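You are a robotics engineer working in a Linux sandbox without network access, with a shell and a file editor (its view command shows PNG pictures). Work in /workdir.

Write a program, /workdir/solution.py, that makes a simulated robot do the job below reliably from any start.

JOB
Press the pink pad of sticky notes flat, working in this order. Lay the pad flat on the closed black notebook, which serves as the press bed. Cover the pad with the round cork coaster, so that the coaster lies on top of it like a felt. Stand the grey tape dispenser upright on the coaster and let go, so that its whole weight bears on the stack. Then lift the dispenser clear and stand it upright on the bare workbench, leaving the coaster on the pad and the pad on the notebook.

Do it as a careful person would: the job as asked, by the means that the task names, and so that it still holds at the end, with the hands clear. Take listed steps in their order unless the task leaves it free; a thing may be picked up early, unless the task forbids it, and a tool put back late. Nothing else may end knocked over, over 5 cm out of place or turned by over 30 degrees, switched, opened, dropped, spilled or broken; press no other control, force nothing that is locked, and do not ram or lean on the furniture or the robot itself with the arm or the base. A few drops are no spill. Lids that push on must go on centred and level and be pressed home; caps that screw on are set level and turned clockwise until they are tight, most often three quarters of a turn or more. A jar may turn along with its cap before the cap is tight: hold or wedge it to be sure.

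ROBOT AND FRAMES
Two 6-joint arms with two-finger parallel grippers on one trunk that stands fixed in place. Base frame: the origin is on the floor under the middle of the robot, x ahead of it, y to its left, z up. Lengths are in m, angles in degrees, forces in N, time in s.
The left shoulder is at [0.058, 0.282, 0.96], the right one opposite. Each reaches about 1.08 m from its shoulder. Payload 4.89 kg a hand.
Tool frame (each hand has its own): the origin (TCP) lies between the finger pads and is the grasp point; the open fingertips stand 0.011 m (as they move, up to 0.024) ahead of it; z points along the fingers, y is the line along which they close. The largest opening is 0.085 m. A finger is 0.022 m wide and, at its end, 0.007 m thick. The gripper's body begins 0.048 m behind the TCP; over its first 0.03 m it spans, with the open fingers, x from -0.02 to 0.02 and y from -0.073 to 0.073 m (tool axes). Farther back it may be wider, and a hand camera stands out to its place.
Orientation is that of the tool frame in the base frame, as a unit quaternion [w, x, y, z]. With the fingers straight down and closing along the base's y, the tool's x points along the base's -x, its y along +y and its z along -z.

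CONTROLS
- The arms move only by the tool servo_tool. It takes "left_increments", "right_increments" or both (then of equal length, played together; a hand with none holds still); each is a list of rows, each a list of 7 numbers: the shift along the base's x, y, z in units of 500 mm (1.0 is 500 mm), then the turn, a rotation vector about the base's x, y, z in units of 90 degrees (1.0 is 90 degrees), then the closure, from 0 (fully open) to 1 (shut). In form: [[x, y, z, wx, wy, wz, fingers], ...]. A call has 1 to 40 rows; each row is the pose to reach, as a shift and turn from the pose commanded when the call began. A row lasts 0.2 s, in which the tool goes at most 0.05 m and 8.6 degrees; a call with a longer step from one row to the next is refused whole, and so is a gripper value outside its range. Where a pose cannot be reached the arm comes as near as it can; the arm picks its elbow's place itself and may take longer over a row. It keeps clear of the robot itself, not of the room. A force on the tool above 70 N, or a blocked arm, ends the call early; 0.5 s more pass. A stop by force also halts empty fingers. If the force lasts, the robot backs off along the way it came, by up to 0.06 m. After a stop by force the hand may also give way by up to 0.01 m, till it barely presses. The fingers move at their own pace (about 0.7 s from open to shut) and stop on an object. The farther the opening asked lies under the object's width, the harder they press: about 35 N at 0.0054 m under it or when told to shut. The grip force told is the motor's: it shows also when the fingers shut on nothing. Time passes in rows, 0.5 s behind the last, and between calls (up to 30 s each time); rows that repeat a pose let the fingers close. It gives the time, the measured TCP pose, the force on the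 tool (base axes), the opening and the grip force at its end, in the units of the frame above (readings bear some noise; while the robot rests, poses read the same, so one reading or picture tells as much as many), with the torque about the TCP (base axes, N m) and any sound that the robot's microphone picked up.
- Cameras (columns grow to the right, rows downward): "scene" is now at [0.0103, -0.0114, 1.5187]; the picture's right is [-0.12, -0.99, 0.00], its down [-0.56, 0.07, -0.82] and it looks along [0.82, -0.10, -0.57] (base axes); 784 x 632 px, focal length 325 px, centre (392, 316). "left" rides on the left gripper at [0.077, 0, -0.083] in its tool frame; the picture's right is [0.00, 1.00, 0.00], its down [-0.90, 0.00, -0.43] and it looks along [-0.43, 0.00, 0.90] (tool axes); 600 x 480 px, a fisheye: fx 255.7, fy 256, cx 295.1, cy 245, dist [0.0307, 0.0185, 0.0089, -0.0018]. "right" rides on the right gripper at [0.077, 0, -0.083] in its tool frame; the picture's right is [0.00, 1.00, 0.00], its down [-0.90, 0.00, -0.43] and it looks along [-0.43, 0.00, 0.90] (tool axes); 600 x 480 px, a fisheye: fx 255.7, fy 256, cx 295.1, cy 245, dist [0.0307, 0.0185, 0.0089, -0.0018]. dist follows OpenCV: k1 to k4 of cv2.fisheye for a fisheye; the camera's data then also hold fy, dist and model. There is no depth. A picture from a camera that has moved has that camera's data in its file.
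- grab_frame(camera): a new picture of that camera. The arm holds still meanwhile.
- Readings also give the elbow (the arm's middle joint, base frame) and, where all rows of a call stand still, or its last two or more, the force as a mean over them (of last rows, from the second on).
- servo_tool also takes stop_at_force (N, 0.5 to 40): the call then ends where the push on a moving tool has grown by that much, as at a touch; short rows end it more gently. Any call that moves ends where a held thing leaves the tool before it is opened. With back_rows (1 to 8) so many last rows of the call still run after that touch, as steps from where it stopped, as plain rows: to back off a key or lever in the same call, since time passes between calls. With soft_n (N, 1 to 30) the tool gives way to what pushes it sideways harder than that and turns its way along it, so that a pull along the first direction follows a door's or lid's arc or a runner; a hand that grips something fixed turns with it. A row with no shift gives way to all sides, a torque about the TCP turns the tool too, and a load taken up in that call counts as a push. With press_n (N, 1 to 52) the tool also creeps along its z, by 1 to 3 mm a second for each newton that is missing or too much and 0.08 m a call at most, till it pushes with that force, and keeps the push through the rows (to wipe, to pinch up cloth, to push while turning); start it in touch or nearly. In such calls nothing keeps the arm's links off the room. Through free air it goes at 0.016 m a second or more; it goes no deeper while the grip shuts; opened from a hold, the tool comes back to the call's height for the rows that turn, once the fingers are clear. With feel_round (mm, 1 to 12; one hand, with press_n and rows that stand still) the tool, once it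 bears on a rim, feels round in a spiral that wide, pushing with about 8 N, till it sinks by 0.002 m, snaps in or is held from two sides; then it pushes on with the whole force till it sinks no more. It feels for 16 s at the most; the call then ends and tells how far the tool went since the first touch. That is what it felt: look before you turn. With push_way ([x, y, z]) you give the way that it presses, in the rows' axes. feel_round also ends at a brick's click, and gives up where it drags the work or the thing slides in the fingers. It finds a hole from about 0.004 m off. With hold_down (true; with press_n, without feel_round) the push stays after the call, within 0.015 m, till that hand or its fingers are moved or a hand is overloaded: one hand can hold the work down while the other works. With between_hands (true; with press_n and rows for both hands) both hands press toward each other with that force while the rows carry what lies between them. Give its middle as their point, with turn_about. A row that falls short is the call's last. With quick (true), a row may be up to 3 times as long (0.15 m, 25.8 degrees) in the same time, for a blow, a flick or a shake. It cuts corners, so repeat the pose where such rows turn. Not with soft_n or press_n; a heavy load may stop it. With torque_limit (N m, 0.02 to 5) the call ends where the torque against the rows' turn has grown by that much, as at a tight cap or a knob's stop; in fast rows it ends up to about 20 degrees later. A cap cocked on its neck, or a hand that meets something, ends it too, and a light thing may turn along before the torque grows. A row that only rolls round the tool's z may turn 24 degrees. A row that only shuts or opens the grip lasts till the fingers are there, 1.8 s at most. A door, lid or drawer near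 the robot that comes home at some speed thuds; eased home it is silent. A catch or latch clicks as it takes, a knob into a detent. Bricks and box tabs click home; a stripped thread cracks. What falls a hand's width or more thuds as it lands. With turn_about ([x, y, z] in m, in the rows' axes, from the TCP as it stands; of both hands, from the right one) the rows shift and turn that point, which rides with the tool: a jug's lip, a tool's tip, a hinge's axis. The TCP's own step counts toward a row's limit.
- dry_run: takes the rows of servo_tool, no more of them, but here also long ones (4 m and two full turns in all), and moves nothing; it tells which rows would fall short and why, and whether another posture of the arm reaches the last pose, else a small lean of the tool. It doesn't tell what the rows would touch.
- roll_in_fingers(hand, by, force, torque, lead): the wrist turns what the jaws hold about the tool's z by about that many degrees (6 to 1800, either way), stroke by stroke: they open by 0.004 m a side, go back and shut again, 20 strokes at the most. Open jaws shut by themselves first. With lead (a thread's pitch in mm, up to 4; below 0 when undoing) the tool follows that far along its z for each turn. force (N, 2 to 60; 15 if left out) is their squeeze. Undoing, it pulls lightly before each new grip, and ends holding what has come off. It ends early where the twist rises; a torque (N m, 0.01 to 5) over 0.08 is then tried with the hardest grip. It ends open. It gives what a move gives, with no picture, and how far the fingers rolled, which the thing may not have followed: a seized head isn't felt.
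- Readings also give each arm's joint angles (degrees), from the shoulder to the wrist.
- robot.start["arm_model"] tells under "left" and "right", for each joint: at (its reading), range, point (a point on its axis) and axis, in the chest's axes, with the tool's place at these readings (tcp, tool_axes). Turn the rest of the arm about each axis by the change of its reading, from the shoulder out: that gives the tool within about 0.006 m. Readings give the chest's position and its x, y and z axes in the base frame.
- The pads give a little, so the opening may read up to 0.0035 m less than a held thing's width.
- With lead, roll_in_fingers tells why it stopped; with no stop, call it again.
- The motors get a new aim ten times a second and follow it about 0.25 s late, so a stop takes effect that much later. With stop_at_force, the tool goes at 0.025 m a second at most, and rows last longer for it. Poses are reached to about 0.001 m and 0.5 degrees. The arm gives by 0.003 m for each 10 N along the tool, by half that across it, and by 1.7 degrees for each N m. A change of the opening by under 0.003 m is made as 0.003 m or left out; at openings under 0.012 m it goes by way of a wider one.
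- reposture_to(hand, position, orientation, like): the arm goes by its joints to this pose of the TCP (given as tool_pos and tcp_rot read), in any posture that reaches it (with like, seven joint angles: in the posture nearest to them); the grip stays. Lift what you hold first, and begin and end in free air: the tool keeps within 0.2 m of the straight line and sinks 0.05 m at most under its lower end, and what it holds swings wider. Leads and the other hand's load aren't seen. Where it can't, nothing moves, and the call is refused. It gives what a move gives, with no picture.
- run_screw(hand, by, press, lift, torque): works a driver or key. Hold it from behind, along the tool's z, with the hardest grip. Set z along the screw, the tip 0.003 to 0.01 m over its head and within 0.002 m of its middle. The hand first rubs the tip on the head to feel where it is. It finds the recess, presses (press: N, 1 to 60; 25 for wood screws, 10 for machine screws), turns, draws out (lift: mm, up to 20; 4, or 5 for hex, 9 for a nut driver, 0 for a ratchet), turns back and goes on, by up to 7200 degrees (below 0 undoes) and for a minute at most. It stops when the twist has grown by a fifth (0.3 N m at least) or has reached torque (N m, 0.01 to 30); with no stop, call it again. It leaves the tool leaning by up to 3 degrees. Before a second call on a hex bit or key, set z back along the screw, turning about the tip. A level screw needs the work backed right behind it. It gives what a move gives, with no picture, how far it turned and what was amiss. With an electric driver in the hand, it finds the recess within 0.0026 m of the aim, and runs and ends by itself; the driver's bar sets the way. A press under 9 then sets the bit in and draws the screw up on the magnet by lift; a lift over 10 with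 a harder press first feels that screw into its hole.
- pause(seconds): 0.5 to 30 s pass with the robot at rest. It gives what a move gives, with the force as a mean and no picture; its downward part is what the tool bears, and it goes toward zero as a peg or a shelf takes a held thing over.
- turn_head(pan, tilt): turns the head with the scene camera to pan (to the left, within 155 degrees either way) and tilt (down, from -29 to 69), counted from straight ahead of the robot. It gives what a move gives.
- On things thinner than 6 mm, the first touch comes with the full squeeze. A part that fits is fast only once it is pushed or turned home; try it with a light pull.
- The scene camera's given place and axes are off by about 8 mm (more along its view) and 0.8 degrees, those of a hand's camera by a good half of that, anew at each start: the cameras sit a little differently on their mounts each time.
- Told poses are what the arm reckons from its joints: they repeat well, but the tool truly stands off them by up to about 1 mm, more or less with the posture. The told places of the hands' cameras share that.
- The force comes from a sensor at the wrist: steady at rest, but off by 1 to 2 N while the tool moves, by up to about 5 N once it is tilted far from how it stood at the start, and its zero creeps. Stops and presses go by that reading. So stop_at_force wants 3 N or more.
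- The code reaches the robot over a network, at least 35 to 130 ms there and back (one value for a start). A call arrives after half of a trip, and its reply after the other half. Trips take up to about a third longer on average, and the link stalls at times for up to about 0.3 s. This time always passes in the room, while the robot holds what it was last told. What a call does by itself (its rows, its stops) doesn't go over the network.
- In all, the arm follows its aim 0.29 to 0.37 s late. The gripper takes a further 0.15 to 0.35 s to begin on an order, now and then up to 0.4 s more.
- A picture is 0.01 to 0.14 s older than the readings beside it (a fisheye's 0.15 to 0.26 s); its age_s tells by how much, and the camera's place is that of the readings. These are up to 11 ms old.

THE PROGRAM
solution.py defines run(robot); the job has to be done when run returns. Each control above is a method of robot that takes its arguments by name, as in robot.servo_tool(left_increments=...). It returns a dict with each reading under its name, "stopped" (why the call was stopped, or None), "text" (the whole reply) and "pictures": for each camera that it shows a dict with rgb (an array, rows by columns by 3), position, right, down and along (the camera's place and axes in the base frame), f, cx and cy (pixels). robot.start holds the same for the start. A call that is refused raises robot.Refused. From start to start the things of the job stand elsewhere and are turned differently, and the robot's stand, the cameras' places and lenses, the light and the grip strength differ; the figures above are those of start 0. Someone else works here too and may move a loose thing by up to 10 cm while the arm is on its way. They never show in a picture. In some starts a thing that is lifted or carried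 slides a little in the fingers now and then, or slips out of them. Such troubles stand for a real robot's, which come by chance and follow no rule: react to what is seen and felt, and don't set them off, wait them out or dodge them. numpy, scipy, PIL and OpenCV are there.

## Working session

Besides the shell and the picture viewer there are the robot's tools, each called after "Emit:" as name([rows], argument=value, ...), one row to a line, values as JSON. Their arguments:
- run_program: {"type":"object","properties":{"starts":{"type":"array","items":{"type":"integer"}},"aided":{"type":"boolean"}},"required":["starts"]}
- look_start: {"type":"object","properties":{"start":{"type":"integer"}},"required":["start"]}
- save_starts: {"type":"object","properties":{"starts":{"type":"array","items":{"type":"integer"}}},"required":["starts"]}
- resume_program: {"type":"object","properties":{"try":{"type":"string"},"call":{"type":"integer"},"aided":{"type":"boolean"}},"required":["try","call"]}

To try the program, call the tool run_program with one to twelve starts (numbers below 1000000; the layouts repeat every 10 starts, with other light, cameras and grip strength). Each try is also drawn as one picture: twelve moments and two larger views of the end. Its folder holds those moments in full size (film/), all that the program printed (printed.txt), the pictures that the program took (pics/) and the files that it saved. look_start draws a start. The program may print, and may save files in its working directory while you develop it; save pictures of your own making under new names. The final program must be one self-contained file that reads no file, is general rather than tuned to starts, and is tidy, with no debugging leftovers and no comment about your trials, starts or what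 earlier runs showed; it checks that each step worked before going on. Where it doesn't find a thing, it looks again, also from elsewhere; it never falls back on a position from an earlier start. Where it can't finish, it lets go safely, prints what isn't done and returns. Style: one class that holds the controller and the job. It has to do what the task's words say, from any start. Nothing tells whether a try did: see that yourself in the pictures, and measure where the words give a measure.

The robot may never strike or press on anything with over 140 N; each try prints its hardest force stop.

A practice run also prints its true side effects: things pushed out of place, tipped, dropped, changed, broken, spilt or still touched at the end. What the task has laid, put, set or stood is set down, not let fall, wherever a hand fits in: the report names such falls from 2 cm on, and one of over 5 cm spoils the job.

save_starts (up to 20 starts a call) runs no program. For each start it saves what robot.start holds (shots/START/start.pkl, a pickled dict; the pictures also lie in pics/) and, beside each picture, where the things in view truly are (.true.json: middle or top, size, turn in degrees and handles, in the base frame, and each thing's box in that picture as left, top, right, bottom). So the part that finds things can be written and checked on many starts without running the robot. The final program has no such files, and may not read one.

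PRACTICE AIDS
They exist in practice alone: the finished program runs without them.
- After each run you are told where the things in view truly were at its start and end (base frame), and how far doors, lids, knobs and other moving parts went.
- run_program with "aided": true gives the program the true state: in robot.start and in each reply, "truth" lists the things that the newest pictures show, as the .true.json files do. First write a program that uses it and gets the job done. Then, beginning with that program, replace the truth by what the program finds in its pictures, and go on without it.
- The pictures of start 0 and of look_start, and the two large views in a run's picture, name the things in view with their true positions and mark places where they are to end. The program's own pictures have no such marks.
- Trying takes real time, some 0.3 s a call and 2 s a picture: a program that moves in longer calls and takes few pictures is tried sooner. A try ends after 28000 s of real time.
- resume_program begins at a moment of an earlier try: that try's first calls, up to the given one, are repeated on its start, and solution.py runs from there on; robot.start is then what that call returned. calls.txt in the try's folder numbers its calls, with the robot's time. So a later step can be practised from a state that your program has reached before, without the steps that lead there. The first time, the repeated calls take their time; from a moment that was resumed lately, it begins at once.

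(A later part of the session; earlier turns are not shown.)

```bash
cd /workdir && cat dev/hooks.py && cat dev/build.sh && cat runs/011_start0/log.txt | cut -c1-220
```

```text
# ======== development hooks ========
import pickle, traceback
_TN={'pad':'sticky notes','notebook':'notebook','coaster':'coaster','dispenser':'tape dispenser'}
class _Spy:
    def __init__(s,r):
        s.r=r; s.start=r.start; s.Refused=r.Refused; s.truth={}; s.n=0; s.f=open('log.txt','w'); s.note(r.start); s.clock=0; s.pics=[]
    def log(s,*a): print(*a,file=s.f,flush=True)
    def note(s,r):
        for x in r.get('truth') or []:
            if x['name'] in _TN.values():
                o=s.truth.get(x['name'])
                if o and (np.linalg.norm(np.subtract(o['centre'],x['centre']))>0.0015 or o['tilt']!=x['tilt']): s.log('      TRUTH',x['name'],x['centre'],x['yaw'],'tilt',x['tilt'])
                s.truth[x['name']]=x
    def __getattr__(s,k):
        def f(**kw):
            s.n+=1
            r=getattr(s.r,k)(**kw)
            if k=='grab_frame': s.log(f'{s.n:3d} pic',kw['camera'])
            else:
                hs=[h for h in HANDS if h+'_increments' in kw]
                s.log(f"{s.n:3d} {r['clock']:.0f}s",k[:5],*[f"{h[0]}{len(kw[h+'_increments'])} {r[h+'_tool_pos']} F{r[h+'_ft_force']} w{r[h+'_width']} g{r[h+'_grasp_force']}" for h in hs],('T%s'%r[hs[0]+'_torque'] if len(hs)==1 and r[hs[0]+'_grasp_force']>4 else ''),(r['stopped'] or '').replace('the force on the tool changed by as much as was asked','TOUCH')[:(40 if 'as was asked' in (r['stopped'] or '') else 300)])
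            s.note(r); return r
        return f
class _Dev(PadPress):
    def look(s,hand):
        v=super().look(hand)
        p={k:v[k] for k in ('position','right','down','along','f','fy','cx','cy','dist')}; p['png']=cv2.imencode('.png',v['rgb'])[1]
        s.robot.pics.append(dict(n=s.robot.n,hand=hand,pic=p,reading={k:x for k,x in s.reading.items() if k.startswith(('left_','right_'))},truth=dict(s.robot.truth),mount=dict(s.mount),bench=s.bench,place={k:x.copy() for k,x in s.place.items()},foot=dict(s.foot),wood=dict(s.wood),held=s.held))
        return v
    def match(s,view,name,foot,near,radius):
        r=super().match(view,name,foot,near,radius); s._m=r; return r
    def locate(s,view,name,near,radius,foot=None):
        r=super().locate(view,name,near,radius,foot)
        if foot is None:
            t=s.robot.truth.get(_TN[name])
            if r:
                e='' if not t else 'err %.1f %.1f %.1f'%(*(1e3*(r['place'][:2]-t['centre'][:2])),wrap(r['place'][2]-t['yaw'],{'pad':90,'coaster':1e-6}.get(name,180)))
                s.robot.log('      see',name,np.round(r['place'],3),'foot %.3f score %.2f n %d'%(r['foot'],r['score'],len(r['edge']['z'])),e)
            elif radius<0.3: s.robot.log('      MISS',name,'%.2f'%s._m[0],np.round(s._m[1],3))
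        return r
def _wrap(n):
    def f(s,*a,**k):
        if n=='calibrate' and a[0] in s.calibrated: return
        s.robot.log('>>',n,*[x for x in a if not callable(x) and not isinstance(x,list)])
        try: r=getattr(PadPress,n)(s,*a,**k)
        except Exception as e:
            s.robot.log('!!',n,repr(e)); raise
        if n=='calibrate': s.robot.log('   mount',np.round(s.mount[a[0]]*1e3,1))
        if n in('measure_bench','touch_bench'): s.robot.log('   bench',s.bench)
        return r
    setattr(_Dev,n,f)
for _n in ('lay_pad','cover_pad','weigh_down','put_away','measure_bench','touch_bench','calibrate','push_coaster','clasp_coaster','grasp','carry','set_down','recover'): _wrap(_n)
def run(robot):
    spy=_Spy(robot)
    try: _Dev(spy).run()
    except Exception: traceback.print_exc(); print(traceback.format_exc())
    pickle.dump(spy.pics,open('log.pkl','wb'))
cat /workdir/dev/job.py /workdir/dev/hooks.py > /workdir/solution.py
  1 3s servo l11 [0.7796, 0.3801, 1.078] F[-0.1, 0.1, 0.4] w0.0853 g0.0 r11 [0.7794, -0.4001, 1.0783] F[-0.5, 0.5, 0.3] w0.0853 g0.1  
  2 pic left
  3 pic right
  4 6s servo l9 [0.7803, 0.1203, 1.0778] F[0.2, 0.5, -0.4] w0.0853 g0.0 r9 [0.7803, -0.1398, 1.0782] F[0.1, 0.1, 0.6] w0.0853 g0.0  
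  5 pic left
  6 pic right
>> measure_bench
   bench 0.7660999999999998
      see notebook [ 0.716  0.019 15.075] foot 0.766 score 0.52 n 24 err -11.2 67.0 4.1
      see notebook [ 0.729 -0.057 14.511] foot 0.766 score 0.94 n 36 err 2.5 -8.6 3.5
      see notebook [ 0.726 -0.043 11.532] foot 0.766 score 0.95 n 72 err -1.1 5.3 0.5
      see notebook [ 0.727 -0.05  11.659] foot 0.766 score 0.96 n 71 err -0.5 -1.6 0.7
      see pad [ 0.83  -0.415 18.341] foot 0.766 score 1.00 n 72 err -0.9 -1.5 -0.7
      see pad [ 0.828 -0.415 18.002] foot 0.766 score 0.99 n 72 err -2.5 -2.3 -1.0
      see coaster [0.679 0.208 0.001] foot 0.766 score 0.95 n 71 err -0.5 5.7 -0.0
      see coaster [0.678 0.201 0.   ] foot 0.766 score 0.98 n 72 err -0.8 -1.0 -0.0
      see coaster [0.68  0.202 0.002] foot 0.766 score 0.97 n 72 err 1.2 -0.3 -0.0
      see dispenser [  0.796   0.437 116.173] foot 0.766 score 0.88 n 64 err -3.6 3.9 3.2
      see dispenser [ 0.956 -0.625 81.529] foot 0.766 score 0.62 n 25 err 155.7 -1058.2 -31.5
      see dispenser [  0.801   0.429 118.686] foot 0.766 score 0.70 n 48 err 1.1 -4.4 5.7
      see dispenser [ 1.00900e+00 -2.00000e-03  1.62019e+02] foot 0.766 score 0.52 n 16 err 208.9 -434.8 49.0
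>> touch_bench
  7 11s servo l15 [0.4996, 0.4997, 0.987] F[-0.3, 0.1, 0.1] w0.0853 g0.0  
  8 14s servo r11 [0.7259, -0.4442, 0.9161] F[-0.6, 1.1, 0.5] w0.0201 g0.0  
  9 16s servo r6 [0.7256, -0.443, 0.8261] F[-0.9, 0.5, 0.8] w0.0201 g0.1  
 10 19s servo r20 [0.7263, -0.4437, 0.7847] F[-0.2, 0.3, 1.2] w0.0201 g0.0  stopped in row 13 (right hand): TOUCH; t
 11 20s servo r1 [0.7262, -0.4435, 0.7888] F[-0.3, -0.4, 0.2] w0.0201 g0.1  
 12 22s servo r27 [0.7262, -0.4438, 0.7848] F[-1.3, 0.3, 1.4] w0.0201 g0.0  stopped in row 5 (right hand): TOUCH; th
   bench 0.7598780139137785
>> lay_pad
 13 23s servo r6 [0.7264, -0.4436, 0.9098] F[-0.3, 0.6, 0.4] w0.0201 g0.0  
 14 27s servo r13 [0.7786, -0.0202, 0.9501] F[-0.4, 0.1, 0.6] w0.0853 g0.0  
 15 pic right
      see notebook [ 0.727 -0.05  10.939] foot 0.760 score 0.99 n 72 err 0.1 -2.1 -0.1
>> calibrate right
 16 31s servo r18 [0.8298, -0.415, 0.9196] F[-0.9, 0.3, 1.1] w0.0853 g0.2  
 17 pic right
      see pad [ 0.833 -0.413 18.199] foot 0.760 score 1.00 n 72 err 1.6 0.3 -0.8
 18 35s servo r14 [0.903, -0.4115, 0.9496] F[0.1, 0.1, 0.2] w0.0853 g0.0  
 19 pic right
      see pad [ 0.83  -0.413 18.072] foot 0.760 score 1.00 n 72 err -1.3 -0.4 -0.9
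 20 39s servo r14 [0.8319, -0.3835, 0.9107] F[-0.1, 0.3, 0.3] w0.0853 g0.1  
 21 40s servo r3 [0.832, -0.3834, 0.89] F[-0.7, 0.3, 0.7] w0.0853 g0.1  
 22 pic right
      see pad [ 0.832 -0.415 17.036] foot 0.760 score 1.00 n 72 err 0.8 -2.3 -2.0
   mount [-0.7  0.2  7.5 -1.7 -1.5  0. ]
 23 41s servo r1 [0.8319, -0.3835, 0.91] F[-0.4, 0.7, 1.0] w0.0853 g0.1  
 24 45s servo r14 [0.8923, -0.4137, 0.9489] F[-0.7, 0.6, 0.7] w0.0853 g0.0  
 25 pic right
      see pad [ 0.832 -0.414 18.384] foot 0.760 score 1.00 n 72 err 1.2 -0.9 -0.6
>> grasp right pad 18.383737377617173 0 0.0166189300593787 0.073
 26 47s servo r5 [0.8323, -0.4138, 0.9107] F[0.1, 0.1, 0.8] w0.0853 g0.1  
 27 49s servo r7 [0.8324, -0.4139, 0.7993] F[-0.4, 0.7, 0.7] w0.0853 g0.2  
      TRUTH sticky notes [0.748, -0.467, 0.765] 111.0 tilt 0
 28 pic right
      see pad [ 0.749 -0.466 20.237] foot 0.760 score 1.00 n 54 err 0.8 0.8 -0.8
!! grasp RuntimeError('the pad has been moved')
!! lay_pad RuntimeError('the pad has been moved')
>> recover
 29 51s servo r5 [0.832, -0.4138, 0.9101] F[-0.1, 0.3, 0.4] w0.0853 g0.1  
>> lay_pad
 30 54s servo r12 [0.7797, -0.0207, 0.9495] F[-0.2, 0.6, 0.2] w0.0853 g0.0  
 31 pic right
      see notebook [ 0.728 -0.049 11.794] foot 0.760 score 0.96 n 69 err 1.1 -0.9 0.8
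 32 58s servo r14 [0.8084, -0.4709, 0.9503] F[-0.4, 0.5, 0.7] w0.0853 g0.0  
 33 pic right
      see pad [ 0.749 -0.467 20.164] foot 0.760 score 1.00 n 72 err 1.1 -0.0 -0.8
>> grasp right pad 20.164163166554776 0 0.0166189300593787 0.073
 34 60s servo r6 [0.7495, -0.4667, 0.9098] F[0.0, 0.2, 0.4] w0.0853 g0.0  
 35 62s servo r7 [0.7493, -0.4666, 0.7996] F[-0.1, -0.3, 0.5] w0.0853 g0.0  
 36 pic right
      see pad [ 0.749 -0.467 20.454] foot 0.760 score 1.00 n 52 err 0.7 0.2 -0.5
 37 63s servo r3 [0.7489, -0.4676, 0.8] F[-0.5, 0.2, 0.5] w0.0853 g0.1  
 38 65s servo r6 [0.749, -0.4677, 0.7769] F[-0.6, 0.5, 1.0] w0.0853 g0.0  
 39 67s servo r4 [0.749, -0.4676, 0.777] F[-0.2, 0.4, 1.0] w0.0762 g20.4 T[-0.06, -0.01, 0.01] 
>> carry [ 0.72807784 -0.04894645] -8.488051668638654
 40 69s servo r3 [0.7488, -0.4677, 0.7918] F[-0.9, 0.5, -0.7] w0.0762 g20.4 T[-0.07, -0.12, -0.01] 
      TRUTH sticky notes [0.748, -0.468, 0.78] 110.0 tilt 0
 41 75s servo r29 [0.7275, -0.0497, 0.7984] F[-0.1, 0.5, -0.2] w0.0762 g19.9 T[-0.06, -0.01, 0.0] 
      TRUTH sticky notes [0.726, -0.05, 0.786] 102.0 tilt 0
 42 pic right
      see notebook [ 0.732 -0.045  9.676] foot 0.760 score 0.82 n 41 err 5.0 2.6 -1.3
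>> set_down
 43 78s servo r9 [0.7277, -0.0496, 0.7901] F[-0.2, 0.5, 1.6] w0.0762 g19.9 T[0.0, -0.03, -0.01] stopped in row 8 (right hand): TOUCH; th
      TRUTH sticky notes [0.727, -0.05, 0.778] 102.0 tilt 0
 44 80s servo r4 [0.7277, -0.0496, 0.7901] F[-0.2, 0.7, 0.7] w0.0853 g0.1  
 45 81s servo r5 [0.7274, -0.0496, 0.9094] F[-0.5, 0.3, -0.1] w0.0853 g0.0  
 46 83s servo r5 [0.7846, -0.0158, 0.9502] F[-0.9, 0.2, 0.1] w0.0853 g0.1  
 47 pic right
      see notebook [ 0.729 -0.049 11.56 ] foot 0.760 score 0.95 n 71 err 2.0 -0.9 0.6
 48 85s servo r3 [0.781, -0.0198, 0.9504] F[-0.6, 0.5, 0.1] w0.0853 g0.1  
 49 pic right
      see pad [ 0.728 -0.05  11.457] foot 0.773 score 1.00 n 72 err 0.9 0.1 -0.5
>> cover_pad
>> calibrate left
 50 89s servo r16 [0.4997, -0.4999, 0.979] F[-0.5, 0.8, 0.6] w0.0853 g0.1  
 51 93s servo l19 [0.7274, -0.0501, 0.9196] F[-0.1, 0.3, -0.2] w0.0853 g0.1  
 52 pic left
      see pad [ 0.732 -0.047 12.014] foot 0.773 score 1.00 n 72 err 4.6 3.2 0.0
 53 97s servo l14 [0.7817, -0.0814, 0.9502] F[0.3, 0.7, -0.1] w0.0853 g0.1  
 54 pic left
      see pad [ 0.726 -0.046 11.828] foot 0.773 score 1.00 n 72 err -1.4 3.8 -0.2
 55 101s servo l14 [0.7455, -0.0231, 0.9105] F[-0.1, 0.1, 0.2] w0.0853 g0.1  
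 56 102s servo l3 [0.7443, -0.0234, 0.8891] F[0.1, 0.0, -0.2] w0.0853 g0.0  
 57 pic left
      see pad [ 0.724 -0.053 11.64 ] foot 0.773 score 1.00 n 72 err -3.4 -3.3 -0.4
   mount [-1.5  5.1  2.5 -4.  -0.9  5.2]
 58 103s servo l1 [0.7446, -0.0233, 0.9103] F[0.3, 0.6, -0.6] w0.0853 g0.0  
 59 106s servo l12 [0.7344, 0.1806, 0.9498] F[0.1, -0.2, 0.0] w0.0853 g0.1  
 60 pic left
      see coaster [0.681 0.201 0.002] foot 0.760 score 0.98 n 72 err 1.6 -1.1 -0.0
>> clasp_coaster 0
 61 111s servo l19 [0.681, 0.2638, 0.9098] F[0.1, -0.3, 0.0] w0.0853 g0.1 r19 [0.6807, 0.1381, 0.9098] F[-0.6, -0.3, 0.7] w0.0853 g0.0  
 62 113s servo l7 [0.6808, 0.2633, 0.8063] F[0.0, 0.0, -0.5] w0.0853 g0.1 r7 [0.6809, 0.1385, 0.8058] F[0.1, -0.2, 1.0] w0.0853 g0.1  
 63 pic left
      see coaster [0.68  0.198 0.012] foot 0.760 score 0.76 n 41 err 0.9 -3.9 0.0
 64 115s servo l4 [0.6808, 0.2632, 0.8063] F[0.1, 0.3, -0.4] w0.0452 g0.0 r4 [0.6809, 0.1384, 0.8059] F[-0.2, 0.0, 1.0] w0.0452 g0.0  
 65 118s servo l10 [0.6811, 0.2632, 0.7815] F[-0.1, -0.1, 0.6] w0.0452 g0.8  stopped in row 10 (left hand): TOUCH; th
 66 119s servo l1 [0.681, 0.2631, 0.7822] F[0.0, -0.2, 0.0] w0.0452 g0.0  
 67 122s servo r10 [0.6808, 0.1383, 0.7825] F[-0.6, 0.3, 1.6] w0.0452 g0.4  stopped in row 10 (right hand): TOUCH; t
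 68 123s servo r1 [0.6807, 0.1384, 0.7836] F[-0.8, -0.1, 0.6] w0.0452 g0.0  
 69 124s servo l3 [0.6811, 0.2631, 0.7823] F[-0.4, 0.2, 0.0] w0.0452 g0.0 r3 [0.6807, 0.1384, 0.7835] F[-0.6, 0.2, 0.6] w0.0452 g0.0  
 70 126s servo l3 [0.6813, 0.2564, 0.7824] F[-0.2, 0.6, 0.0] w0.0452 g0.1 r3 [0.6809, 0.145, 0.7836] F[-0.6, -0.2, 0.8] w0.0452 g0.0  
 71 127s servo l3 [0.6813, 0.2563, 0.7824] F[0.0, 0.4, -0.1] w0.0452 g0.1 r3 [0.6809, 0.1451, 0.7836] F[-0.9, -0.2, 1.0] w0.0452 g0.1  
 72 128s servo l1 [0.6811, 0.2556, 0.7826] F[-0.3, 1.5, 0.6] w0.0452 g0.1 r1 [0.6809, 0.1459, 0.7835] F[-1.0, -1.5, 0.9] w0.0452 g0.5  
 73 129s servo l3 [0.6811, 0.2555, 0.7825] F[-0.1, 1.4, 0.2] w0.0452 g0.2 r3 [0.6809, 0.1459, 0.7835] F[-0.8, -1.1, 1.0] w0.0452 g0.5  
 74 130s servo l1 [0.6809, 0.2554, 0.7825] F[0.1, 3.1, 0.3] w0.0452 g0.2 r1 [0.6813, 0.1461, 0.7835] F[-0.9, -3.1, 0.6] w0.0452 g0.5  
 75 132s servo l3 [0.6809, 0.2554, 0.7825] F[0.1, 2.9, 0.1] w0.0452 g0.3 r3 [0.6813, 0.1461, 0.7835] F[-0.9, -3.2, 0.9] w0.0452 g0.1  
 76 133s servo l1 [0.6808, 0.2552, 0.7825] F[0.1, 5.7, 0.1] w0.0456 g0.1 r1 [0.6811, 0.1462, 0.7835] F[-0.8, -6.0, 0.9] w0.0452 g0.3  
 77 134s servo l3 [0.6808, 0.2553, 0.7825] F[-0.1, 6.1, 0.3] w0.0456 g0.2 r3 [0.6811, 0.1463, 0.7835] F[-0.8, -5.9, 1.0] w0.0452 g0.7  
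>> carry [ 0.72812299 -0.05035831 12.19436989] 0
 78 135s servo l3 [0.6811, 0.255, 0.7975] F[-0.1, 5.4, -0.2] w0.0456 g0.8 r3 [0.6814, 0.146, 0.7981] F[-0.4, -5.1, 0.3] w0.0452 g0.3  
      TRUTH coaster [0.681, 0.2, 0.778] 73.0 tilt 0
 79 137s servo l3 [0.6811, 0.2548, 0.7977] F[0.1, 5.6, 0.1] w0.0456 g0.5 r3 [0.6814, 0.1459, 0.7982] F[-0.2, -5.3, 0.0] w0.0452 g0.6  
 80 141s servo l19 [0.7281, 0.0042, 0.8147] F[-0.4, 5.2, 0.0] w0.0456 g0.9 r19 [0.728, -0.1046, 0.8153] F[-0.1, -4.9, -0.4] w0.0456 g1.1  
      TRUTH coaster [0.728, -0.05, 0.795] 73.0 tilt 0
 81 142s servo l3 [0.7284, 0.0037, 0.8144] F[-0.5, 6.1, 0.0] w0.0456 g0.7 r3 [0.7282, -0.105, 0.8154] F[0.3, -5.7, -0.5] w0.0456 g0.8  
>> set_down
 82 145s servo l9 [0.7281, 0.0036, 0.8049] F[-0.2, 3.3, 0.1] w0.0456 g1.5 r9 [0.7283, -0.1051, 0.8059] F[-0.1, -2.6, 0.3] w0.0456 g0.6  stopped in row 8 (right hand): TOUCH; th
      TRUTH coaster [0.728, -0.051, 0.787] 73.0 tilt 0
 83 146s servo l4 [0.728, 0.0126, 0.8053] F[0.2, -0.3, -0.7] w0.0452 g0.1 r4 [0.7281, -0.1134, 0.8063] F[-0.5, 0.4, 0.6] w0.0452 g0.0  
 84 148s servo l5 [0.7279, 0.0127, 0.9099] F[0.2, 0.2, -0.2] w0.0452 g0.0 r5 [0.7276, -0.1136, 0.9098] F[-0.2, 0.2, 0.6] w0.0452 g0.1  
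 85 152s servo l16 [0.5003, 0.4996, 0.9794] F[-0.3, 0.0, -0.2] w0.0853 g0.1  
 86 155s servo r11 [0.7804, -0.0209, 0.9502] F[-0.6, 0.0, 0.3] w0.0853 g0.1  
 87 pic right
      see coaster [ 0.73  -0.051 19.14 ] foot 0.783 score 0.96 n 72 err 1.8 -0.2 -0.0
>> weigh_down
 88 159s servo r16 [0.5001, -0.4999, 0.9795] F[-0.7, 0.5, 0.3] w0.0853 g0.0  
 89 162s servo l12 [0.8563, 0.4386, 0.9497] F[0.1, 0.3, -0.3] w0.0853 g0.1  
 90 pic left
      see dispenser [  0.8     0.437 113.639] foot 0.760 score 0.98 n 72 err -0.4 4.4 0.6
>> grasp left dispenser -66.3614711357798 0.0 0.035 0.045
 91 165s servo l12 [0.8001, 0.4373, 0.9105] F[0.2, 0.3, 0.0] w0.0853 g0.1  
 92 167s servo l4 [0.7997, 0.4375, 0.8621] F[-0.2, 0.6, -0.1] w0.0853 g0.1  
 93 pic left
      see dispenser [  0.798   0.44  113.03 ] foot 0.760 score 0.97 n 72 err -2.4 7.0 0.0
 94 168s servo l3 [0.7971, 0.4397, 0.8613] F[-0.1, -0.1, 0.0] w0.0853 g0.1  
 95 173s servo l17 [0.7972, 0.4396, 0.7946] F[-0.2, 0.3, 0.6] w0.0853 g0.1  
 96 175s servo l4 [0.7972, 0.4396, 0.7946] F[-0.8, 0.4, 2.0] w0.0581 g34.7 T[-0.32, -0.04, -0.12] 
>> carry [ 0.72975373 -0.05118882 19.1396408 ]
 97 176s servo l3 [0.797, 0.4397, 0.8089] F[-0.2, 0.1, -6.7] w0.0581 g34.6 T[0.02, -0.04, -0.01] 
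      TRUTH tape dispenser [0.8, 0.433, 0.81] -67.0 tilt 0
 98 184s servo l35 [0.729, -0.0515, 0.832] F[-0.1, 0.5, -5.8] w0.0581 g34.5 T[-0.04, -0.01, 0.0] 
      TRUTH tape dispenser [0.732, -0.058, 0.833] -67.0 tilt 0
>> set_down
 99 186s servo l9 [0.7293, -0.0513, 0.8238] F[0.5, 0.4, -3.9] w0.0581 g34.6 T[-0.06, 0.0, 0.03] stopped in row 8 (left hand): TOUCH; the
      TRUTH tape dispenser [0.732, -0.058, 0.825] -67.0 tilt 0
100 188s servo l4 [0.7293, -0.0513, 0.8237] F[0.5, 0.4, -0.1] w0.0853 g0.0  
101 190s servo l4 [0.7294, -0.0517, 0.9096] F[0.1, 0.2, 0.1] w0.0853 g0.1  
102 194s pause  
103 197s servo l7 [0.7786, -0.0853, 0.9501] F[-0.4, 0.2, 0.0] w0.0853 g0.1  
104 pic left
      see dispenser [ 7.31000e-01 -5.30000e-02  1.13574e+02] foot 0.789 score 0.99 n 72 err -0.6 4.5 0.6
>> put_away
105 201s servo l16 [0.8477, 0.4417, 0.9797] F[-0.1, -0.3, -0.2] w0.0853 g0.1  
106 pic left
107 205s servo l16 [0.7778, -0.0867, 0.95] F[0.1, 0.2, 0.1] w0.0853 g0.1  
108 pic left
      see dispenser [ 7.31000e-01 -5.40000e-02  1.13419e+02] foot 0.789 score 1.00 n 72 err -0.7 4.3 0.4
>> grasp left dispenser -66.58083676265355 0.0 0.035 0.045
109 207s servo l7 [0.731, -0.0534, 0.9098] F[-0.1, -0.1, 0.1] w0.0853 g0.0  
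110 208s servo l3 [0.7316, -0.0536, 0.8911] F[0.5, 0.1, 0.3] w0.0853 g0.1  
111 pic left
      see dispenser [ 7.30000e-01 -5.10000e-02  1.13214e+02] foot 0.789 score 0.99 n 72 err -2.1 6.8 0.2
112 210s servo l3 [0.7299, -0.0515, 0.8911] F[0.3, -0.2, 0.1] w0.0853 g0.1  
113 214s servo l17 [0.7298, -0.0518, 0.8241] F[0.4, 0.0, 0.1] w0.0853 g0.0  
114 216s servo l4 [0.7297, -0.0518, 0.8243] F[0.2, 0.3, 0.1] w0.0581 g34.6 T[-0.06, 0.04, 0.01] 
>> carry [0.79764101 0.43995544]
115 218s servo l2 [0.7296, -0.0512, 0.8329] F[0.3, -0.4, -6.1] w0.0581 g35.2 T[0.09, 0.05, 0.0] 
      TRUTH tape dispenser [0.732, -0.057, 0.833] -67.0 tilt 0
116 225s servo l35 [0.7974, 0.4398, 0.8096] F[-0.3, 0.0, -6.3] w0.0581 g34.8 T[0.06, -0.04, 0.0] 
      TRUTH tape dispenser [0.8, 0.433, 0.81] -67.0 tilt 0
>> set_down
117 228s servo l12 [0.7977, 0.4401, 0.7956] F[0.0, 0.5, -4.4] w0.0581 g34.3 T[-0.05, -0.05, 0.03] stopped in row 11 (left hand): TOUCH; th
      TRUTH tape dispenser [0.8, 0.434, 0.796] -67.0 tilt 0
118 230s servo l4 [0.7976, 0.44, 0.7955] F[-0.1, 0.2, 0.7] w0.0853 g0.1  
119 232s servo l5 [0.7979, 0.44, 0.9099] F[0.0, 0.9, 0.1] w0.0853 g0.1  
120 235s servo l12 [0.8572, 0.4415, 0.9494] F[-0.3, 0.3, 0.0] w0.0853 g0.0  
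121 pic left
      see dispenser [  0.8     0.438 113.574] foot 0.760 score 0.98 n 72 err -0.1 4.0 0.6
122 239s servo l16 [0.7786, -0.086, 0.9505] F[0.2, 0.4, -0.1] w0.0853 g0.0  
123 pic left
      see coaster [ 0.73  -0.051  2.779] foot 0.783 score 0.99 n 72 err 1.8 -0.7 0.0
124 240s servo l1 [0.7791, -0.0861, 0.9745] F[0.1, 0.5, -0.3] w0.0853 g0.1  
```

```bash
cd /workdir && sed -n 284,585p dev/job.py
```

```text
        picture = self.robot.grab_frame(camera=hand)['pictures'][hand]
        view = dict(picture, hand=hand, axes=np.array([picture[k] for k in ('right', 'down', 'along')]))
        view['valid'] = self.unhidden(view)
        self.classify(view)
        if self.bench is not None and self.held is None:
            self.map_bench(view)
        return view

    def match(self, view, name, foot, near, radius):
        """Slide a template of the thing over the rectified picture: the best score, and its place."""
        length, width, _, top = MARK[name]
        border = 0.014
        half = int((np.hypot(length, width) / 2 + border) / CELL) + 1
        steps = np.arange(-half - int(radius / CELL), half + int(radius / CELL) + 1) * CELL
        points = at_height(near[:2] + lattice(steps, steps), foot + top)
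        colour, valid, pink, bare = self.sample(view, (name, 'valid', 'pad', 'bare'), points)
        valid = valid * (self.steepness(view, points) > 0.45)
        contrast = 1 - colour
        if name == 'notebook':
            valid, contrast = valid * (pink < 0.5) * self.mapped(self.bench_top(), points[..., :2]), bare
        patch = lattice(*[np.arange(-half, half + 1) * CELL] * 2)
        best_score, best_place = -1.0, None
        for yaw in range(0, {'coaster': 1, 'pad': 90}.get(name, 180), 6):
            outside = beyond(name, patch @ axes_at(yaw).T, MARK[name])
            score = 1.0
            for region, wanted in ((outside < -0.002, colour), ((outside > 0.004) & (outside < border), contrast)):
                kernel = (region / region.sum()).astype(np.float32)
                seen = cv2.matchTemplate(valid, kernel, cv2.TM_CCORR)
                share = cv2.matchTemplate(wanted * valid, kernel, cv2.TM_CCORR) / np.maximum(seen, 0.5)
                score = score * (share if wanted is colour else ramp(share, 0.3, 1.0))
            i, j = np.unravel_index(score.argmax(), score.shape)
            if score[i, j] > best_score:
                best_score, best_place = float(score[i, j]), np.array([*points[i + half, j + half, :2], yaw])
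        return best_score, best_place

    def steepness(self, view, points):
        """Cosine of the angle between the vertical and the line of sight."""
        sight = view['position'] - points
        return sight[..., 2] / np.linalg.norm(sight, axis=-1)

    def trace(self, view, name, foot, place, span):
        """Find the thing's edge within span of its expected outline, as rays in the camera's frame."""
        points, normals = outline(name)
        origin, axes = self.camera(view)
        xy, outward = place[:2] + points @ axes_at(place[2]), normals @ axes_at(place[2])
        facing = ((origin[:2] - xy) * outward).sum(1) > 0
        z = foot + np.where(facing, MARK[name][2], MARK[name][3])
        steps = np.linspace(-span, span, 61)
        probes = at_height(xy[:, None] + outward[:, None] * steps[:, None], z[:, None])
        colour, valid = self.sample(view, (name, 'valid'), probes)
        last = np.cumsum(colour - 0.5, 1).argmax(1)
        agreement = np.where(np.arange(len(steps)) <= last[:, None], colour, 1 - colour).mean(1)
        clear = (valid.min(1) > 0.99) & (last > 5) & (last < len(steps) - 7) & (agreement > 0.7)
        hits = probes[np.arange(len(last)), last][clear]
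        return dict(view=view, rays=(hits - origin) @ axes.T, z=z[clear], points=points[clear], normals=normals[clear])

    def misfit(self, edge, place, mount=None):
        """How far each traced edge point lies outside the outline of the thing at this place."""
        origin, axes = self.camera(edge['view'], mount)
        rays = edge['rays'] @ axes
        xy = origin[:2] + rays[:, :2] * ((edge['z'] - origin[2]) / rays[:, 2])[:, None]
        return (((xy - place[:2]) @ axes_at(place[2]).T - edge['points']) * edge['normals']).sum(1)

    def locate(self, view, name, near, radius, foot=None):
        """The thing's score, place, foot height and edge in a view, or None if it does not show there."""
        assumed = self.foot.get(name, self.bench) if foot is None else foot
        score, place = self.match(view, name, assumed, near, radius)
        if score < 0.5:
            return None
        if foot is None and abs(self.support(name, place) - assumed) > 0.003:
            return self.locate(view, name, place, 0.04, self.support(name, place))
        for span in (0.012, 0.007):
            edge = self.trace(view, name, assumed, place, span)
            place = least_squares(lambda p, e, p0: np.r_[self.misfit(e, p) / 0.001, (p - p0) / (0.01, 0.01, 10)],
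                                  place, args=(edge, place), loss='soft_l1', x_scale=(0.001, 0.001, 1)).x
        if (abs(self.misfit(edge, place)) < 0.005).sum() < 12:
            return None
        return dict(score=score, place=place, foot=assumed, edge=edge)

    def recognise(self, view, name, radius=0.16):
        """Update the thing's place from a view. Gives how far it lies from where it was thought to be."""
        sighting = self.locate(view, name, self.place[name], radius)
        if sighting is None:
            return np.inf
        distance = apart(sighting['place'], self.place[name])
        self.place[name], self.foot[name] = sighting['place'], sighting['foot']
        return distance

    def look_over(self, hand, xy, yaw=None, height=0.17, offset=0.05):
        """A view from above xy, with the TCP that high over the bench and that far past xy."""
        yaw = self.bearing(hand, xy) if yaw is None else yaw
        self.travel({hand: (self.within_reach(hand, xy[:2] + offset * axes_at(yaw)[0], self.bench + height), yaw)})
        return self.look(hand)

    def find(self, hand, name):
        """Measure a thing's place from straight above. If it is gone, search the bench for it."""
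        for attempt in range(3):
            yaw = self.bearing(hand, self.place[name]) + 60 * (attempt == 1)
            distance = self.recognise(self.look_over(hand, self.place[name], yaw, 0.19, 0.06), name)
            if distance < 0.03:
                return
            if distance == np.inf and attempt:
                break
        self.survey([name])
        raise RuntimeError(f'the {name} was not where it had been seen')

    def survey(self, names):
        """Look the bench over with both hands until all the named things have been seen."""
        height = min(self.position(h)[2] for h in HANDS) + 0.03 if self.bench is None else self.bench + 0.23
        views, best = [], {}
        for count, pair in enumerate(LOOKOUTS):
            self.rise(HANDS, height - 0.05)
            self.opening = {h: OPEN for h in HANDS}
            self.move({h: (self.within_reach(h, p, height), p[2]) for h, p in zip(HANDS, pair)})
            views += [self.look(hand) for hand in HANDS]
            if count == 0:
                continue
            if self.bench is None:
                self.measure_bench(views)
            for name, view in itertools.product(names, views):
                sighting = self.locate(view, name, view['position'], 0.36)
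                if sighting:
                    merit = sighting['score'] * self.steepness(view, at_height(sighting['place'][:2], self.bench)) ** 0.5
                    if merit > best.get(name, 0.45):
                        best[name], self.place[name], self.foot[name] = merit, sighting['place'], sighting['foot']
            views = []
            if len(best) == len(names):
                return
        raise RuntimeError('not found: ' + ', '.join(name for name in names if name not in best))

    def measure_bench(self, views):
        """Estimate the bench's height as that at which the views agree best."""
        xy = lattice(np.arange(0.6, 1.05, 0.006), np.arange(-0.5, 0.5, 0.006))

        def agreement(z):
            layers = [self.sample(view, ('bare', 'valid'), at_height(xy, z)) for view in views]
            pairs = np.hstack([np.array([a, b])[:, (seen_a > 0.5) & (seen_b > 0.5)]
                               for (a, seen_a), (b, seen_b) in itertools.combinations(layers, 2)])
            return np.nan_to_num(np.corrcoef(pairs)[0, 1]) if pairs.shape[1] > 1000 else 0.0

        self.bench = float(max(views[0]['position'][2] - np.arange(0.2, 0.55, 0.005), key=agreement))
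        for view in views:
            self.map_bench(view)

    def calibrate(self, hand):
        """Find how the camera truly sits on the hand from three views of the pad with the wrist turned."""
        if hand in self.calibrated:
            return
        sightings = []
        for turn, height, offset in ((-85, 0.16, 0.0), (0, 0.19, 0.07), (85, 0.13, 0.03)):
            pad = self.place['pad']
            view = self.look_over(hand, pad, self.bearing(hand, pad) + turn, height, offset)
            sighting = self.locate(view, 'pad', pad, 0.16)
            if sighting is None:
                self.find(hand, 'pad')
                raise RuntimeError('the pad was hidden')
            self.place['pad'], self.foot['pad'] = sighting['place'], sighting['foot']
            sightings.append(sighting)
        pad = self.place['pad']

        def errors(p):
            misfits = [self.misfit(s['edge'], p[6:9] + (0, 0, 90 * round((s['place'][2] - pad[2]) / 90)), p[:6]) - blur
                       for s, blur in zip(sightings, p[9:])]
            return np.r_[np.concatenate(misfits) / 0.002, p[:3] / 0.004, p[3:6] / 0.007, p[9:] / 0.0005]

        fit = least_squares(errors, np.r_[np.zeros(6), pad, np.zeros(3)], loss='soft_l1',
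                            x_scale=[0.001] * 8 + [1] + [0.001] * 3)
        if np.percentile(abs(fit.fun), 80) > 0.5 or np.linalg.norm(fit.x[:2]) > 0.02:
            raise RuntimeError('the views of the pad disagree')
        self.mount[hand], self.place['pad'] = fit.x[:6], fit.x[6:9]
        self.calibrated.add(hand)

    # ------------------------------------------------------------------ what lies where

    def top(self, name):
        return self.foot[name] + SIZE[name][2]

    def distance_to(self, name, xy):
        place = self.place[name]
        return beyond(name, (xy - place[:2]) @ axes_at(place[2]).T, SIZE[name])

    def support(self, name, xy):
        """The height of what a thing rests on with its middle at xy."""
        below = itertools.takewhile(lambda other: other != name, SIZE)
        return max([self.top(other) for other in below
                    if other in self.place and self.distance_to(other, xy[:2]) < 0], default=self.bench)

    def map_points(self):
        return MAP_CORNER + lattice(np.arange(MAP_SHAPE[0]), np.arange(MAP_SHAPE[1])) * CELL

    def map_bench(self, view):
        """Note where the view shows bare wood, unless a steeper view told of that spot before."""
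        points = at_height(self.map_points(), self.bench)
        bare, valid = self.sample(view, ('bare', 'valid'), points)
        steep = self.steepness(view, points)
        better = (valid > 0.99) & (steep > np.minimum(self.steepest, 0.75))
        self.bare[better], self.steepest[better] = bare[better], steep[better]

    @staticmethod
    def mapped(layer, xy):
        cells = np.clip(np.rint((xy - MAP_CORNER) / CELL).astype(int), 0, np.subtract(MAP_SHAPE, 1))
        return layer[cells[..., 0], cells[..., 1]]

    def bench_top(self):
        """Map of the bench top: the convex hull of the wide stretches of bare wood."""
        wide = cv2.morphologyEx((self.bare > 0.8).astype(np.uint8), cv2.MORPH_OPEN, np.ones((7, 7), np.uint8))
        _, labels, stats, _ = cv2.connectedComponentsWithStats(wide)
        areas = stats[:, cv2.CC_STAT_AREA] * (np.arange(len(stats)) > 0)
        large = (areas > 0.15 * areas.max())[labels].astype(np.uint8)
        return cv2.fillConvexPoly(large, cv2.convexHull(cv2.findNonZero(large)), 1) if large.any() else large

    def room_for(self, name, overhang=False, foot=None):
        """A function that gives how far points level with the named thing are from everything else.

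        The bench's front edge is a limit too, unless overhang is allowed.
        """
        foot = self.foot.get(name, self.bench) if foot is None else foot
        others = [other for other in self.place if other != name and self.top(other) > foot + 0.002]
        free, bench = cv2.medianBlur((self.bare > 0.5).astype(np.uint8), 3), self.bench_top()
        for known in self.place:
            free[self.distance_to(known, self.map_points()) < 0.01] = 1
        free *= bench
        if overhang:
            free[(np.cumsum(bench, axis=0) < 2) & bench.any(axis=0)] = 1
        field = CELL * (cv2.distanceTransform(free, cv2.DIST_L2, 5) - cv2.distanceTransform(1 - free, cv2.DIST_L2, 5))

        def room(xy):
            clutter = self.mapped(field, xy) - CELL / 2 if foot < self.bench + 0.002 else np.ones(xy.shape[:-1])
            return np.min([clutter] + [self.distance_to(other, xy) for other in others], axis=0)

        return room

    def hand_margin(self, hand, room, xy, yaw, opening):
        """The least of what a hand at bench level has to spare: round its fingers, round its body, and in reach."""
        xy = np.asarray(xy)
        fingers = lattice((-0.007, 0.007), (-opening / 2 - 0.005, opening / 2 + 0.005)).reshape(-1, 2)
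        body = lattice((-0.02, 0.02), np.linspace(-0.07, 0.07, 5)).reshape(-1, 2)
        return np.min([room(xy[..., None, :] + fingers @ axes_at(yaw)).min(-1) - 0.006,
                       self.distance_to('dispenser', xy[..., None, :] + body @ axes_at(yaw)).min(-1) - 0.003,
                       self.slack(hand, xy, self.bench + 0.07),
                       0.002 * (150 - abs(yaw - self.bearing(hand, xy)))], axis=0)

    def handier(self, *places):
        """The hand that reaches all these places with the most to spare."""
        return max(HANDS, key=lambda hand: min(self.slack(hand, p, self.bench + 0.1) for p in places))

    # ------------------------------------------------------------------ handling

    def touch_bench(self):
        """Measure the bench's height by touching a bare spot with the shut fingers."""
        hand = self.handier(self.place['pad'])
        xy = self.map_points().reshape(-1, 2)
        merit = (np.minimum(self.room_for(None)(xy), 0.07) + np.minimum(self.slack(hand, xy, self.bench + TRAVEL), 0)
                 - 0.05 * np.linalg.norm(xy - self.place['pad'][:2], axis=1))
        spot = xy[merit.argmax()]
        self.travel({hand: (at_height(spot, self.bench + 0.06), self.bearing(hand, spot))}, 0.02)
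        touched = self.lower([hand], 0.08, step=0.004)
        self.shift({hand: UP * 0.004}, 0.004)
        if not (touched and self.lower([hand], 0.04, step=0.0015)):
            raise RuntimeError('the bench was not felt')
        error = self.position(hand)[2] - fingertip(0.02) - self.bench
        self.bench += error
        self.foot = {name: foot + error for name, foot in self.foot.items()}

    def squeeze(self):
        """The force with which the two hands press on what lies between them."""
        between = self.position('left') - self.position('right')
        left, right = (np.array(self.reading[h + '_ft_force']) - self.rest_force[h] for h in HANDS)
        return (left - right) @ between / np.linalg.norm(between) / 2

    def spread(self, distance, step=0.003):
        """Move each hand that far away from the other."""
        between = (self.position('left') - self.position('right')) * (1, 1, 0)
        self.shift({h: SIDE[h] * distance * between / np.linalg.norm(between) for h in HANDS}, step)

    def holds(self):
        name, hands = self.held
        if name == 'coaster':
            self.wait(hands)
            return self.squeeze() > 1.8
        width, force = self.reading[hands[0] + '_width'], self.reading[hands[0] + '_grasp_force']
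        return abs(width - SIZE[name][1]) < 0.005 and force > 4

    def grasp(self, hand, name, yaw, along, height, opening):
        """Grip a thing that far along its middle line, with the TCP that high over its underside."""
        def grip_point(z):
            return at_height(self.place[name][:2] + along * axes_at(yaw)[0], z)

        hover = self.top(name) + 0.03
        self.travel({hand: (grip_point(hover), yaw)})
        before = self.place[name]
        moved = self.recognise(self.look(hand), name)
        twist = wrap(self.place[name][2] - before[2], 90 if name == 'pad' else 180)
        if moved > 0.012 or abs(twist) > 6:
            raise RuntimeError(f'the {name} has been moved')
        self.move({hand: (grip_point(hover), yaw + twist)})
        if self.lower([hand], hover - self.foot[name] - height, step=0.004):
            raise RuntimeError(f'a finger met something beside the {name}')
        self.set_opening([hand], opening)
        self.held = (name, [hand])
        if not self.holds():
            self.let_go()
```

Emit:
run_program(starts=[1,2,3,4], aided=true)

```text
start 1: the program ran to its end; ended at 213 s after 115 calls; force stops 0; side effects: none; picture: runs/012_start1/film.png
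truly, at the start (base frame, m): sticky notes middle [0.681, -0.277, 0.765], turned -175.0 degrees; notebook middle [0.743, 0.062, 0.766], turned -105.0 degrees; coaster middle [0.706, 0.255, 0.763], turned 88.0 degrees; tape dispenser middle [0.71, 0.463, 0.796], turned -39.0 degrees; plywood workbench top [0.97, -0.05, 0.76], turned 180.0 degrees
truly, at the end (base frame, m): sticky notes middle [0.742, 0.063, 0.778], turned 167.0 degrees; notebook middle [0.743, 0.062, 0.766], turned -105.0 degrees; coaster middle [0.74, 0.063, 0.786], turned 87.0 degrees; tape dispenser middle [0.71, 0.461, 0.796], turned -39.0 degrees; plywood workbench top [0.97, -0.05, 0.76], turned 180.0 degrees; orange memory stick middle [0.922, 0.027, 0.764], turned -76.0 degrees; teal memory stick middle [0.914, -0.01, 0.764], turned -108.0 degrees; remote power key middle [0.957, -0.077, 0.771], slid to -0.0 (shut 0.0, open 0.002); mobile phone middle [0.965, 0.137, 0.764], turned -156.0 degrees; remote colour key middle [0.945, -0.107, 0.771], slid to -0.0 (shut 0.0, open 0.002); light strip remote middle [0.94, -0.105, 0.765], turned 180.0 degrees; remote dim key middle [0.932, -0.138, 0.771], slid to -0.0 (shut 0.0, open 0.002); rechargeable battery middle [0.956, -0.201, 0.771], turned -176.0 degrees; wireless charging pad middle [1.072, -0.05, 0.764], turned 180.0 degrees; rechargeable battery middle [0.963, -0.218, 0.771], turned -177.0 degrees; sponge middle [1.1, 0.105, 0.776]
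truly, parts that move: copier power key slides from 0 (shut) to 2 (open) mm: -0 at the start, -0 to -0 on the way, -0 at the end; copier copy key slides from 0 (shut) to 2 (open) mm: -0 at the start, -0 to -0 on the way, -0 at the end; remote dim key slides from 0 (shut) to 2 (open) mm: -0 at the start, -0 to -0 on the way, -0 at the end; remote colour key slides from 0 (shut) to 2 (open) mm: -0 at the start, -0 to -0 on the way, -0 at the end; remote power key slides from 0 (shut) to 2 (open) mm: -0 at the start, -0 to -0 on the way, -0 at the end
The pad has been pressed.

start 2: the program ran to its end; ended at 226 s after 124 calls; force stops 0; side effects: none; picture: runs/012_start2/film.png
truly, at the start (base frame, m): sticky notes middle [0.713, -0.42, 0.765], turned -108.0 degrees; notebook middle [0.739, -0.108, 0.766], turned 95.0 degrees; coaster middle [0.747, 0.094, 0.763], turned -57.0 degrees; tape dispenser middle [0.748, 0.329, 0.796], turned -87.0 degrees; plywood workbench top [0.97, -0.15, 0.76], turned 180.0 degrees
truly, at the end (base frame, m): sticky notes middle [0.739, -0.105, 0.778], turned -85.0 degrees; notebook middle [0.739, -0.108, 0.766], turned 95.0 degrees; coaster middle [0.74, -0.105, 0.786], turned -54.0 degrees; tape dispenser middle [0.749, 0.308, 0.796], turned -87.0 degrees; plywood workbench top [0.97, -0.15, 0.76], turned 180.0 degrees; teal memory stick middle [0.914, -0.11, 0.764], turned -108.0 degrees; orange memory stick middle [0.922, -0.073, 0.764], turned -76.0 degrees; remote colour key middle [0.945, -0.207, 0.771], slid to -0.0 (shut 0.0, open 0.002); remote power key middle [0.957, -0.177, 0.771], slid to -0.0 (shut 0.0, open 0.002); light strip remote middle [0.94, -0.205, 0.765], turned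 180.0 degrees; remote dim key middle [0.932, -0.238, 0.771], slid to -0.0 (shut 0.0, open 0.002); mobile phone middle [0.965, 0.037, 0.764], turned -156.0 degrees; rechargeable battery middle [0.956, -0.301, 0.771], turned -176.0 degrees; rechargeable battery middle [0.963, -0.318, 0.771], turned -177.0 degrees; rechargeable battery middle [0.957, -0.347, 0.771], turned -12.0 degrees; battery tray middle [0.96, -0.34, 0.767], turned 180.0 degrees
truly, parts that move: remote dim key slides from 0 (shut) to 2 (open) mm: -0 at the start, -0 to -0 on the way, -0 at the end; remote colour key slides from 0 (shut) to 2 (open) mm: -0 at the start, -0 to -0 on the way, -0 at the end; remote power key slides from 0 (shut) to 2 (open) mm: -0 at the start, -0 to -0 on the way, -0 at the end; copier power key slides from 0 (shut) to 2 (open) mm: -0 at the start, -0 to -0 on the way, -0 at the end; copier copy key slides from 0 (shut) to 2 (open) mm: -0 at the start, -0 to -0 on the way, -0 at the end
While trying to lay the pad on the notebook: the pad has been moved.
The pad has been pressed.

start 3: the program ran to its end; ended at 326 s after 176 calls; force stops 0; side effects: notebook was pushed out of place; picture: runs/012_start3/film.png
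truly, at the start (base frame, m): sticky notes middle [0.753, -0.415, 0.765], turned 21.0 degrees; notebook middle [0.735, -0.201, 0.766], turned -108.0 degrees; coaster middle [0.801, 0.299, 0.763], turned -36.0 degrees; tape dispenser middle [0.66, 0.327, 0.796], turned -70.0 degrees; plywood workbench top [0.97, -0.1, 0.76], turned 180.0 degrees; remote dim key middle [0.932, -0.188, 0.771], slid to -0.0 (shut 0.0, open 0.002); rechargeable battery middle [0.957, -0.297, 0.771], turned -12.0 degrees; rechargeable battery middle [0.956, -0.251, 0.771], turned -176.0 degrees; rechargeable battery middle [0.963, -0.268, 0.771], turned -177.0 degrees; battery tray middle [0.96, -0.29, 0.767], turned 180.0 degrees; rechargeable battery middle [0.964, -0.326, 0.771], turned -167.0 degrees; remote colour key middle [0.945, -0.157, 0.771], slid to -0.0 (shut 0.0, open 0.002); light strip remote middle [0.94, -0.155, 0.765], turned 180.0 degrees; remote power key middle [0.957, -0.127, 0.771], slid to -0.0 (shut 0.0, open 0.002); spare drive middle [0.959, -0.443, 0.763], turned 22.0 degrees; teal memory stick middle [0.914, -0.06, 0.764], turned -108.0 degrees
truly, at the end (base frame, m): sticky notes middle [0.702, -0.369, 0.778], turned -26.0 degrees; notebook middle [0.717, -0.397, 0.766], turned -114.0 degrees; coaster middle [0.759, -0.277, 0.763], turned -30.0 degrees; tape dispenser middle [0.712, -0.163, 0.796], turned -69.0 degrees; plywood workbench top [0.97, -0.1, 0.76], turned 180.0 degrees; teal memory stick middle [0.914, -0.06, 0.764], turned -108.0 degrees; remote dim key middle [0.932, -0.188, 0.771], slid to -0.0 (shut 0.0, open 0.002); remote colour key middle [0.945, -0.157, 0.771], slid to -0.0 (shut 0.0, open 0.002); light strip remote middle [0.94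, -0.155, 0.765], turned 180.0 degrees; remote power key middle [0.957, -0.127, 0.771], slid to -0.0 (shut 0.0, open 0.002); orange memory stick middle [0.922, -0.023, 0.764], turned -76.0 degrees; rechargeable battery middle [0.956, -0.251, 0.771], turned -176.0 degrees; rechargeable battery middle [0.963, -0.268, 0.771], turned -177.0 degrees; rechargeable battery middle [0.957, -0.297, 0.771], turned -12.0 degrees; battery tray middle [0.96, -0.29, 0.767], turned 180.0 degrees; rechargeable battery middle [0.964, -0.326, 0.771], turned -167.0 degrees
truly, parts that move: remote dim key slides from 0 (shut) to 2 (open) mm: -0 at the start, -0 to -0 on the way, -0 at the end; remote colour key slides from 0 (shut) to 2 (open) mm: -0 at the start, -0 to -0 on the way, -0 at the end; remote power key slides from 0 (shut) to 2 (open) mm: -0 at the start, -0 to -0 on the way, -0 at the end; copier power key slides from 0 (shut) to 2 (open) mm: -0 at the start, -0 to -0 on the way, -0 at the end; copier copy key slides from 0 (shut) to 2 (open) mm: -0 at the start, -0 to -0 on the way, -0 at the end; copier erase key slides from 0 (shut) to 2 (open) mm: -0 at the start, -0 to -0 on the way, -0 at the end
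While trying to cover the pad with the coaster: the coaster slipped on the way.
While trying to stand the dispenser on the bare bench: the dispenser has been moved.
While trying to stand the dispenser on the bare bench: the dispenser has been moved.
While trying to stand the dispenser on the bare bench: the jaws missed the dispenser.
While trying to stand the dispenser on the bare bench: the dispenser has been moved.
While trying to stand the dispenser on the bare bench: the dispenser has been moved.
While trying to stand the dispenser on the bare bench: the jaws missed the dispenser.
While trying to stand the dispenser on the bare bench: the dispenser has been moved.
While trying to stand the dispenser on the bare bench: the dispenser has been moved.
Not done: stand the dispenser on the bare bench.

start 4: the program ran to its end; ended at 225 s after 122 calls; force stops 0; side effects: none; picture: runs/012_start4/film.png
truly, at the start (base frame, m): sticky notes middle [0.767, -0.213, 0.765], turned -76.0 degrees; notebook middle [0.758, -0.002, 0.766], turned 101.0 degrees; coaster middle [0.765, 0.216, 0.763], turned -80.0 degrees; tape dispenser middle [0.786, 0.467, 0.796], turned 78.0 degrees; plywood workbench top [1.02, -0.1, 0.76], turned 180.0 degrees; remote dim key middle [0.982, -0.188, 0.771], slid to -0.0 (shut 0.0, open 0.002); teal memory stick middle [0.964, -0.06, 0.764], turned -108.0 degrees; light strip remote middle [0.99, -0.155, 0.765], turned 180.0 degrees; remote colour key middle [0.995, -0.157, 0.771], slid to -0.0 (shut 0.0, open 0.002); remote power key middle [1.007, -0.127, 0.771], slid to -0.0 (shut 0.0, open 0.002); orange memory stick middle [0.972, -0.023, 0.764], turned -76.0 degrees; rechargeable battery middle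 [1.006, -0.252, 0.771], turned -176.0 degrees; rechargeable battery middle [1.013, -0.269, 0.771], turned -177.0 degrees; rechargeable battery middle [1.007, -0.297, 0.771], turned -12.0 degrees; battery tray middle [1.01, -0.29, 0.767], turned 180.0 degrees; rechargeable battery middle [1.014, -0.326, 0.771], turned -167.0 degrees
truly, at the end (base frame, m): sticky notes middle [0.749, 0.004, 0.778], turned -78.0 degrees; notebook middle [0.758, -0.002, 0.766], turned 101.0 degrees; coaster middle [0.75, 0.005, 0.786], turned -80.0 degrees; tape dispenser middle [0.784, 0.447, 0.796], turned 78.0 degrees; plywood workbench top [1.02, -0.1, 0.76], turned 180.0 degrees; teal memory stick middle [0.964, -0.06, 0.764], turned -108.0 degrees; orange memory stick middle [0.972, -0.023, 0.764], turned -76.0 degrees; remote power key middle [1.007, -0.127, 0.771], slid to -0.0 (shut 0.0, open 0.002); remote colour key middle [0.995, -0.157, 0.771], slid to -0.0 (shut 0.0, open 0.002); light strip remote middle [0.99, -0.155, 0.765], turned 180.0 degrees; remote dim key middle [0.982, -0.188, 0.771], slid to -0.0 (shut 0.0, open 0.002); mobile phone middle [1.015, 0.087, 0.764], turned -156.0 degrees; rechargeable battery middle [1.006, -0.252, 0.771], turned -176.0 degrees; rechargeable battery middle [1.013, -0.269, 0.771], turned -177.0 degrees; rechargeable battery middle [1.007, -0.297, 0.771], turned -12.0 degrees; battery tray middle [1.01, -0.29, 0.767], turned 180.0 degrees
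truly, parts that move: remote dim key slides from 0 (shut) to 2 (open) mm: -0 at the start, -0 to -0 on the way, -0 at the end; remote colour key slides from 0 (shut) to 2 (open) mm: -0 at the start, -0 to -0 on the way, -0 at the end; remote power key slides from 0 (shut) to 2 (open) mm: -0 at the start, -0 to -0 on the way, -0 at the end
The pad has been pressed.
```

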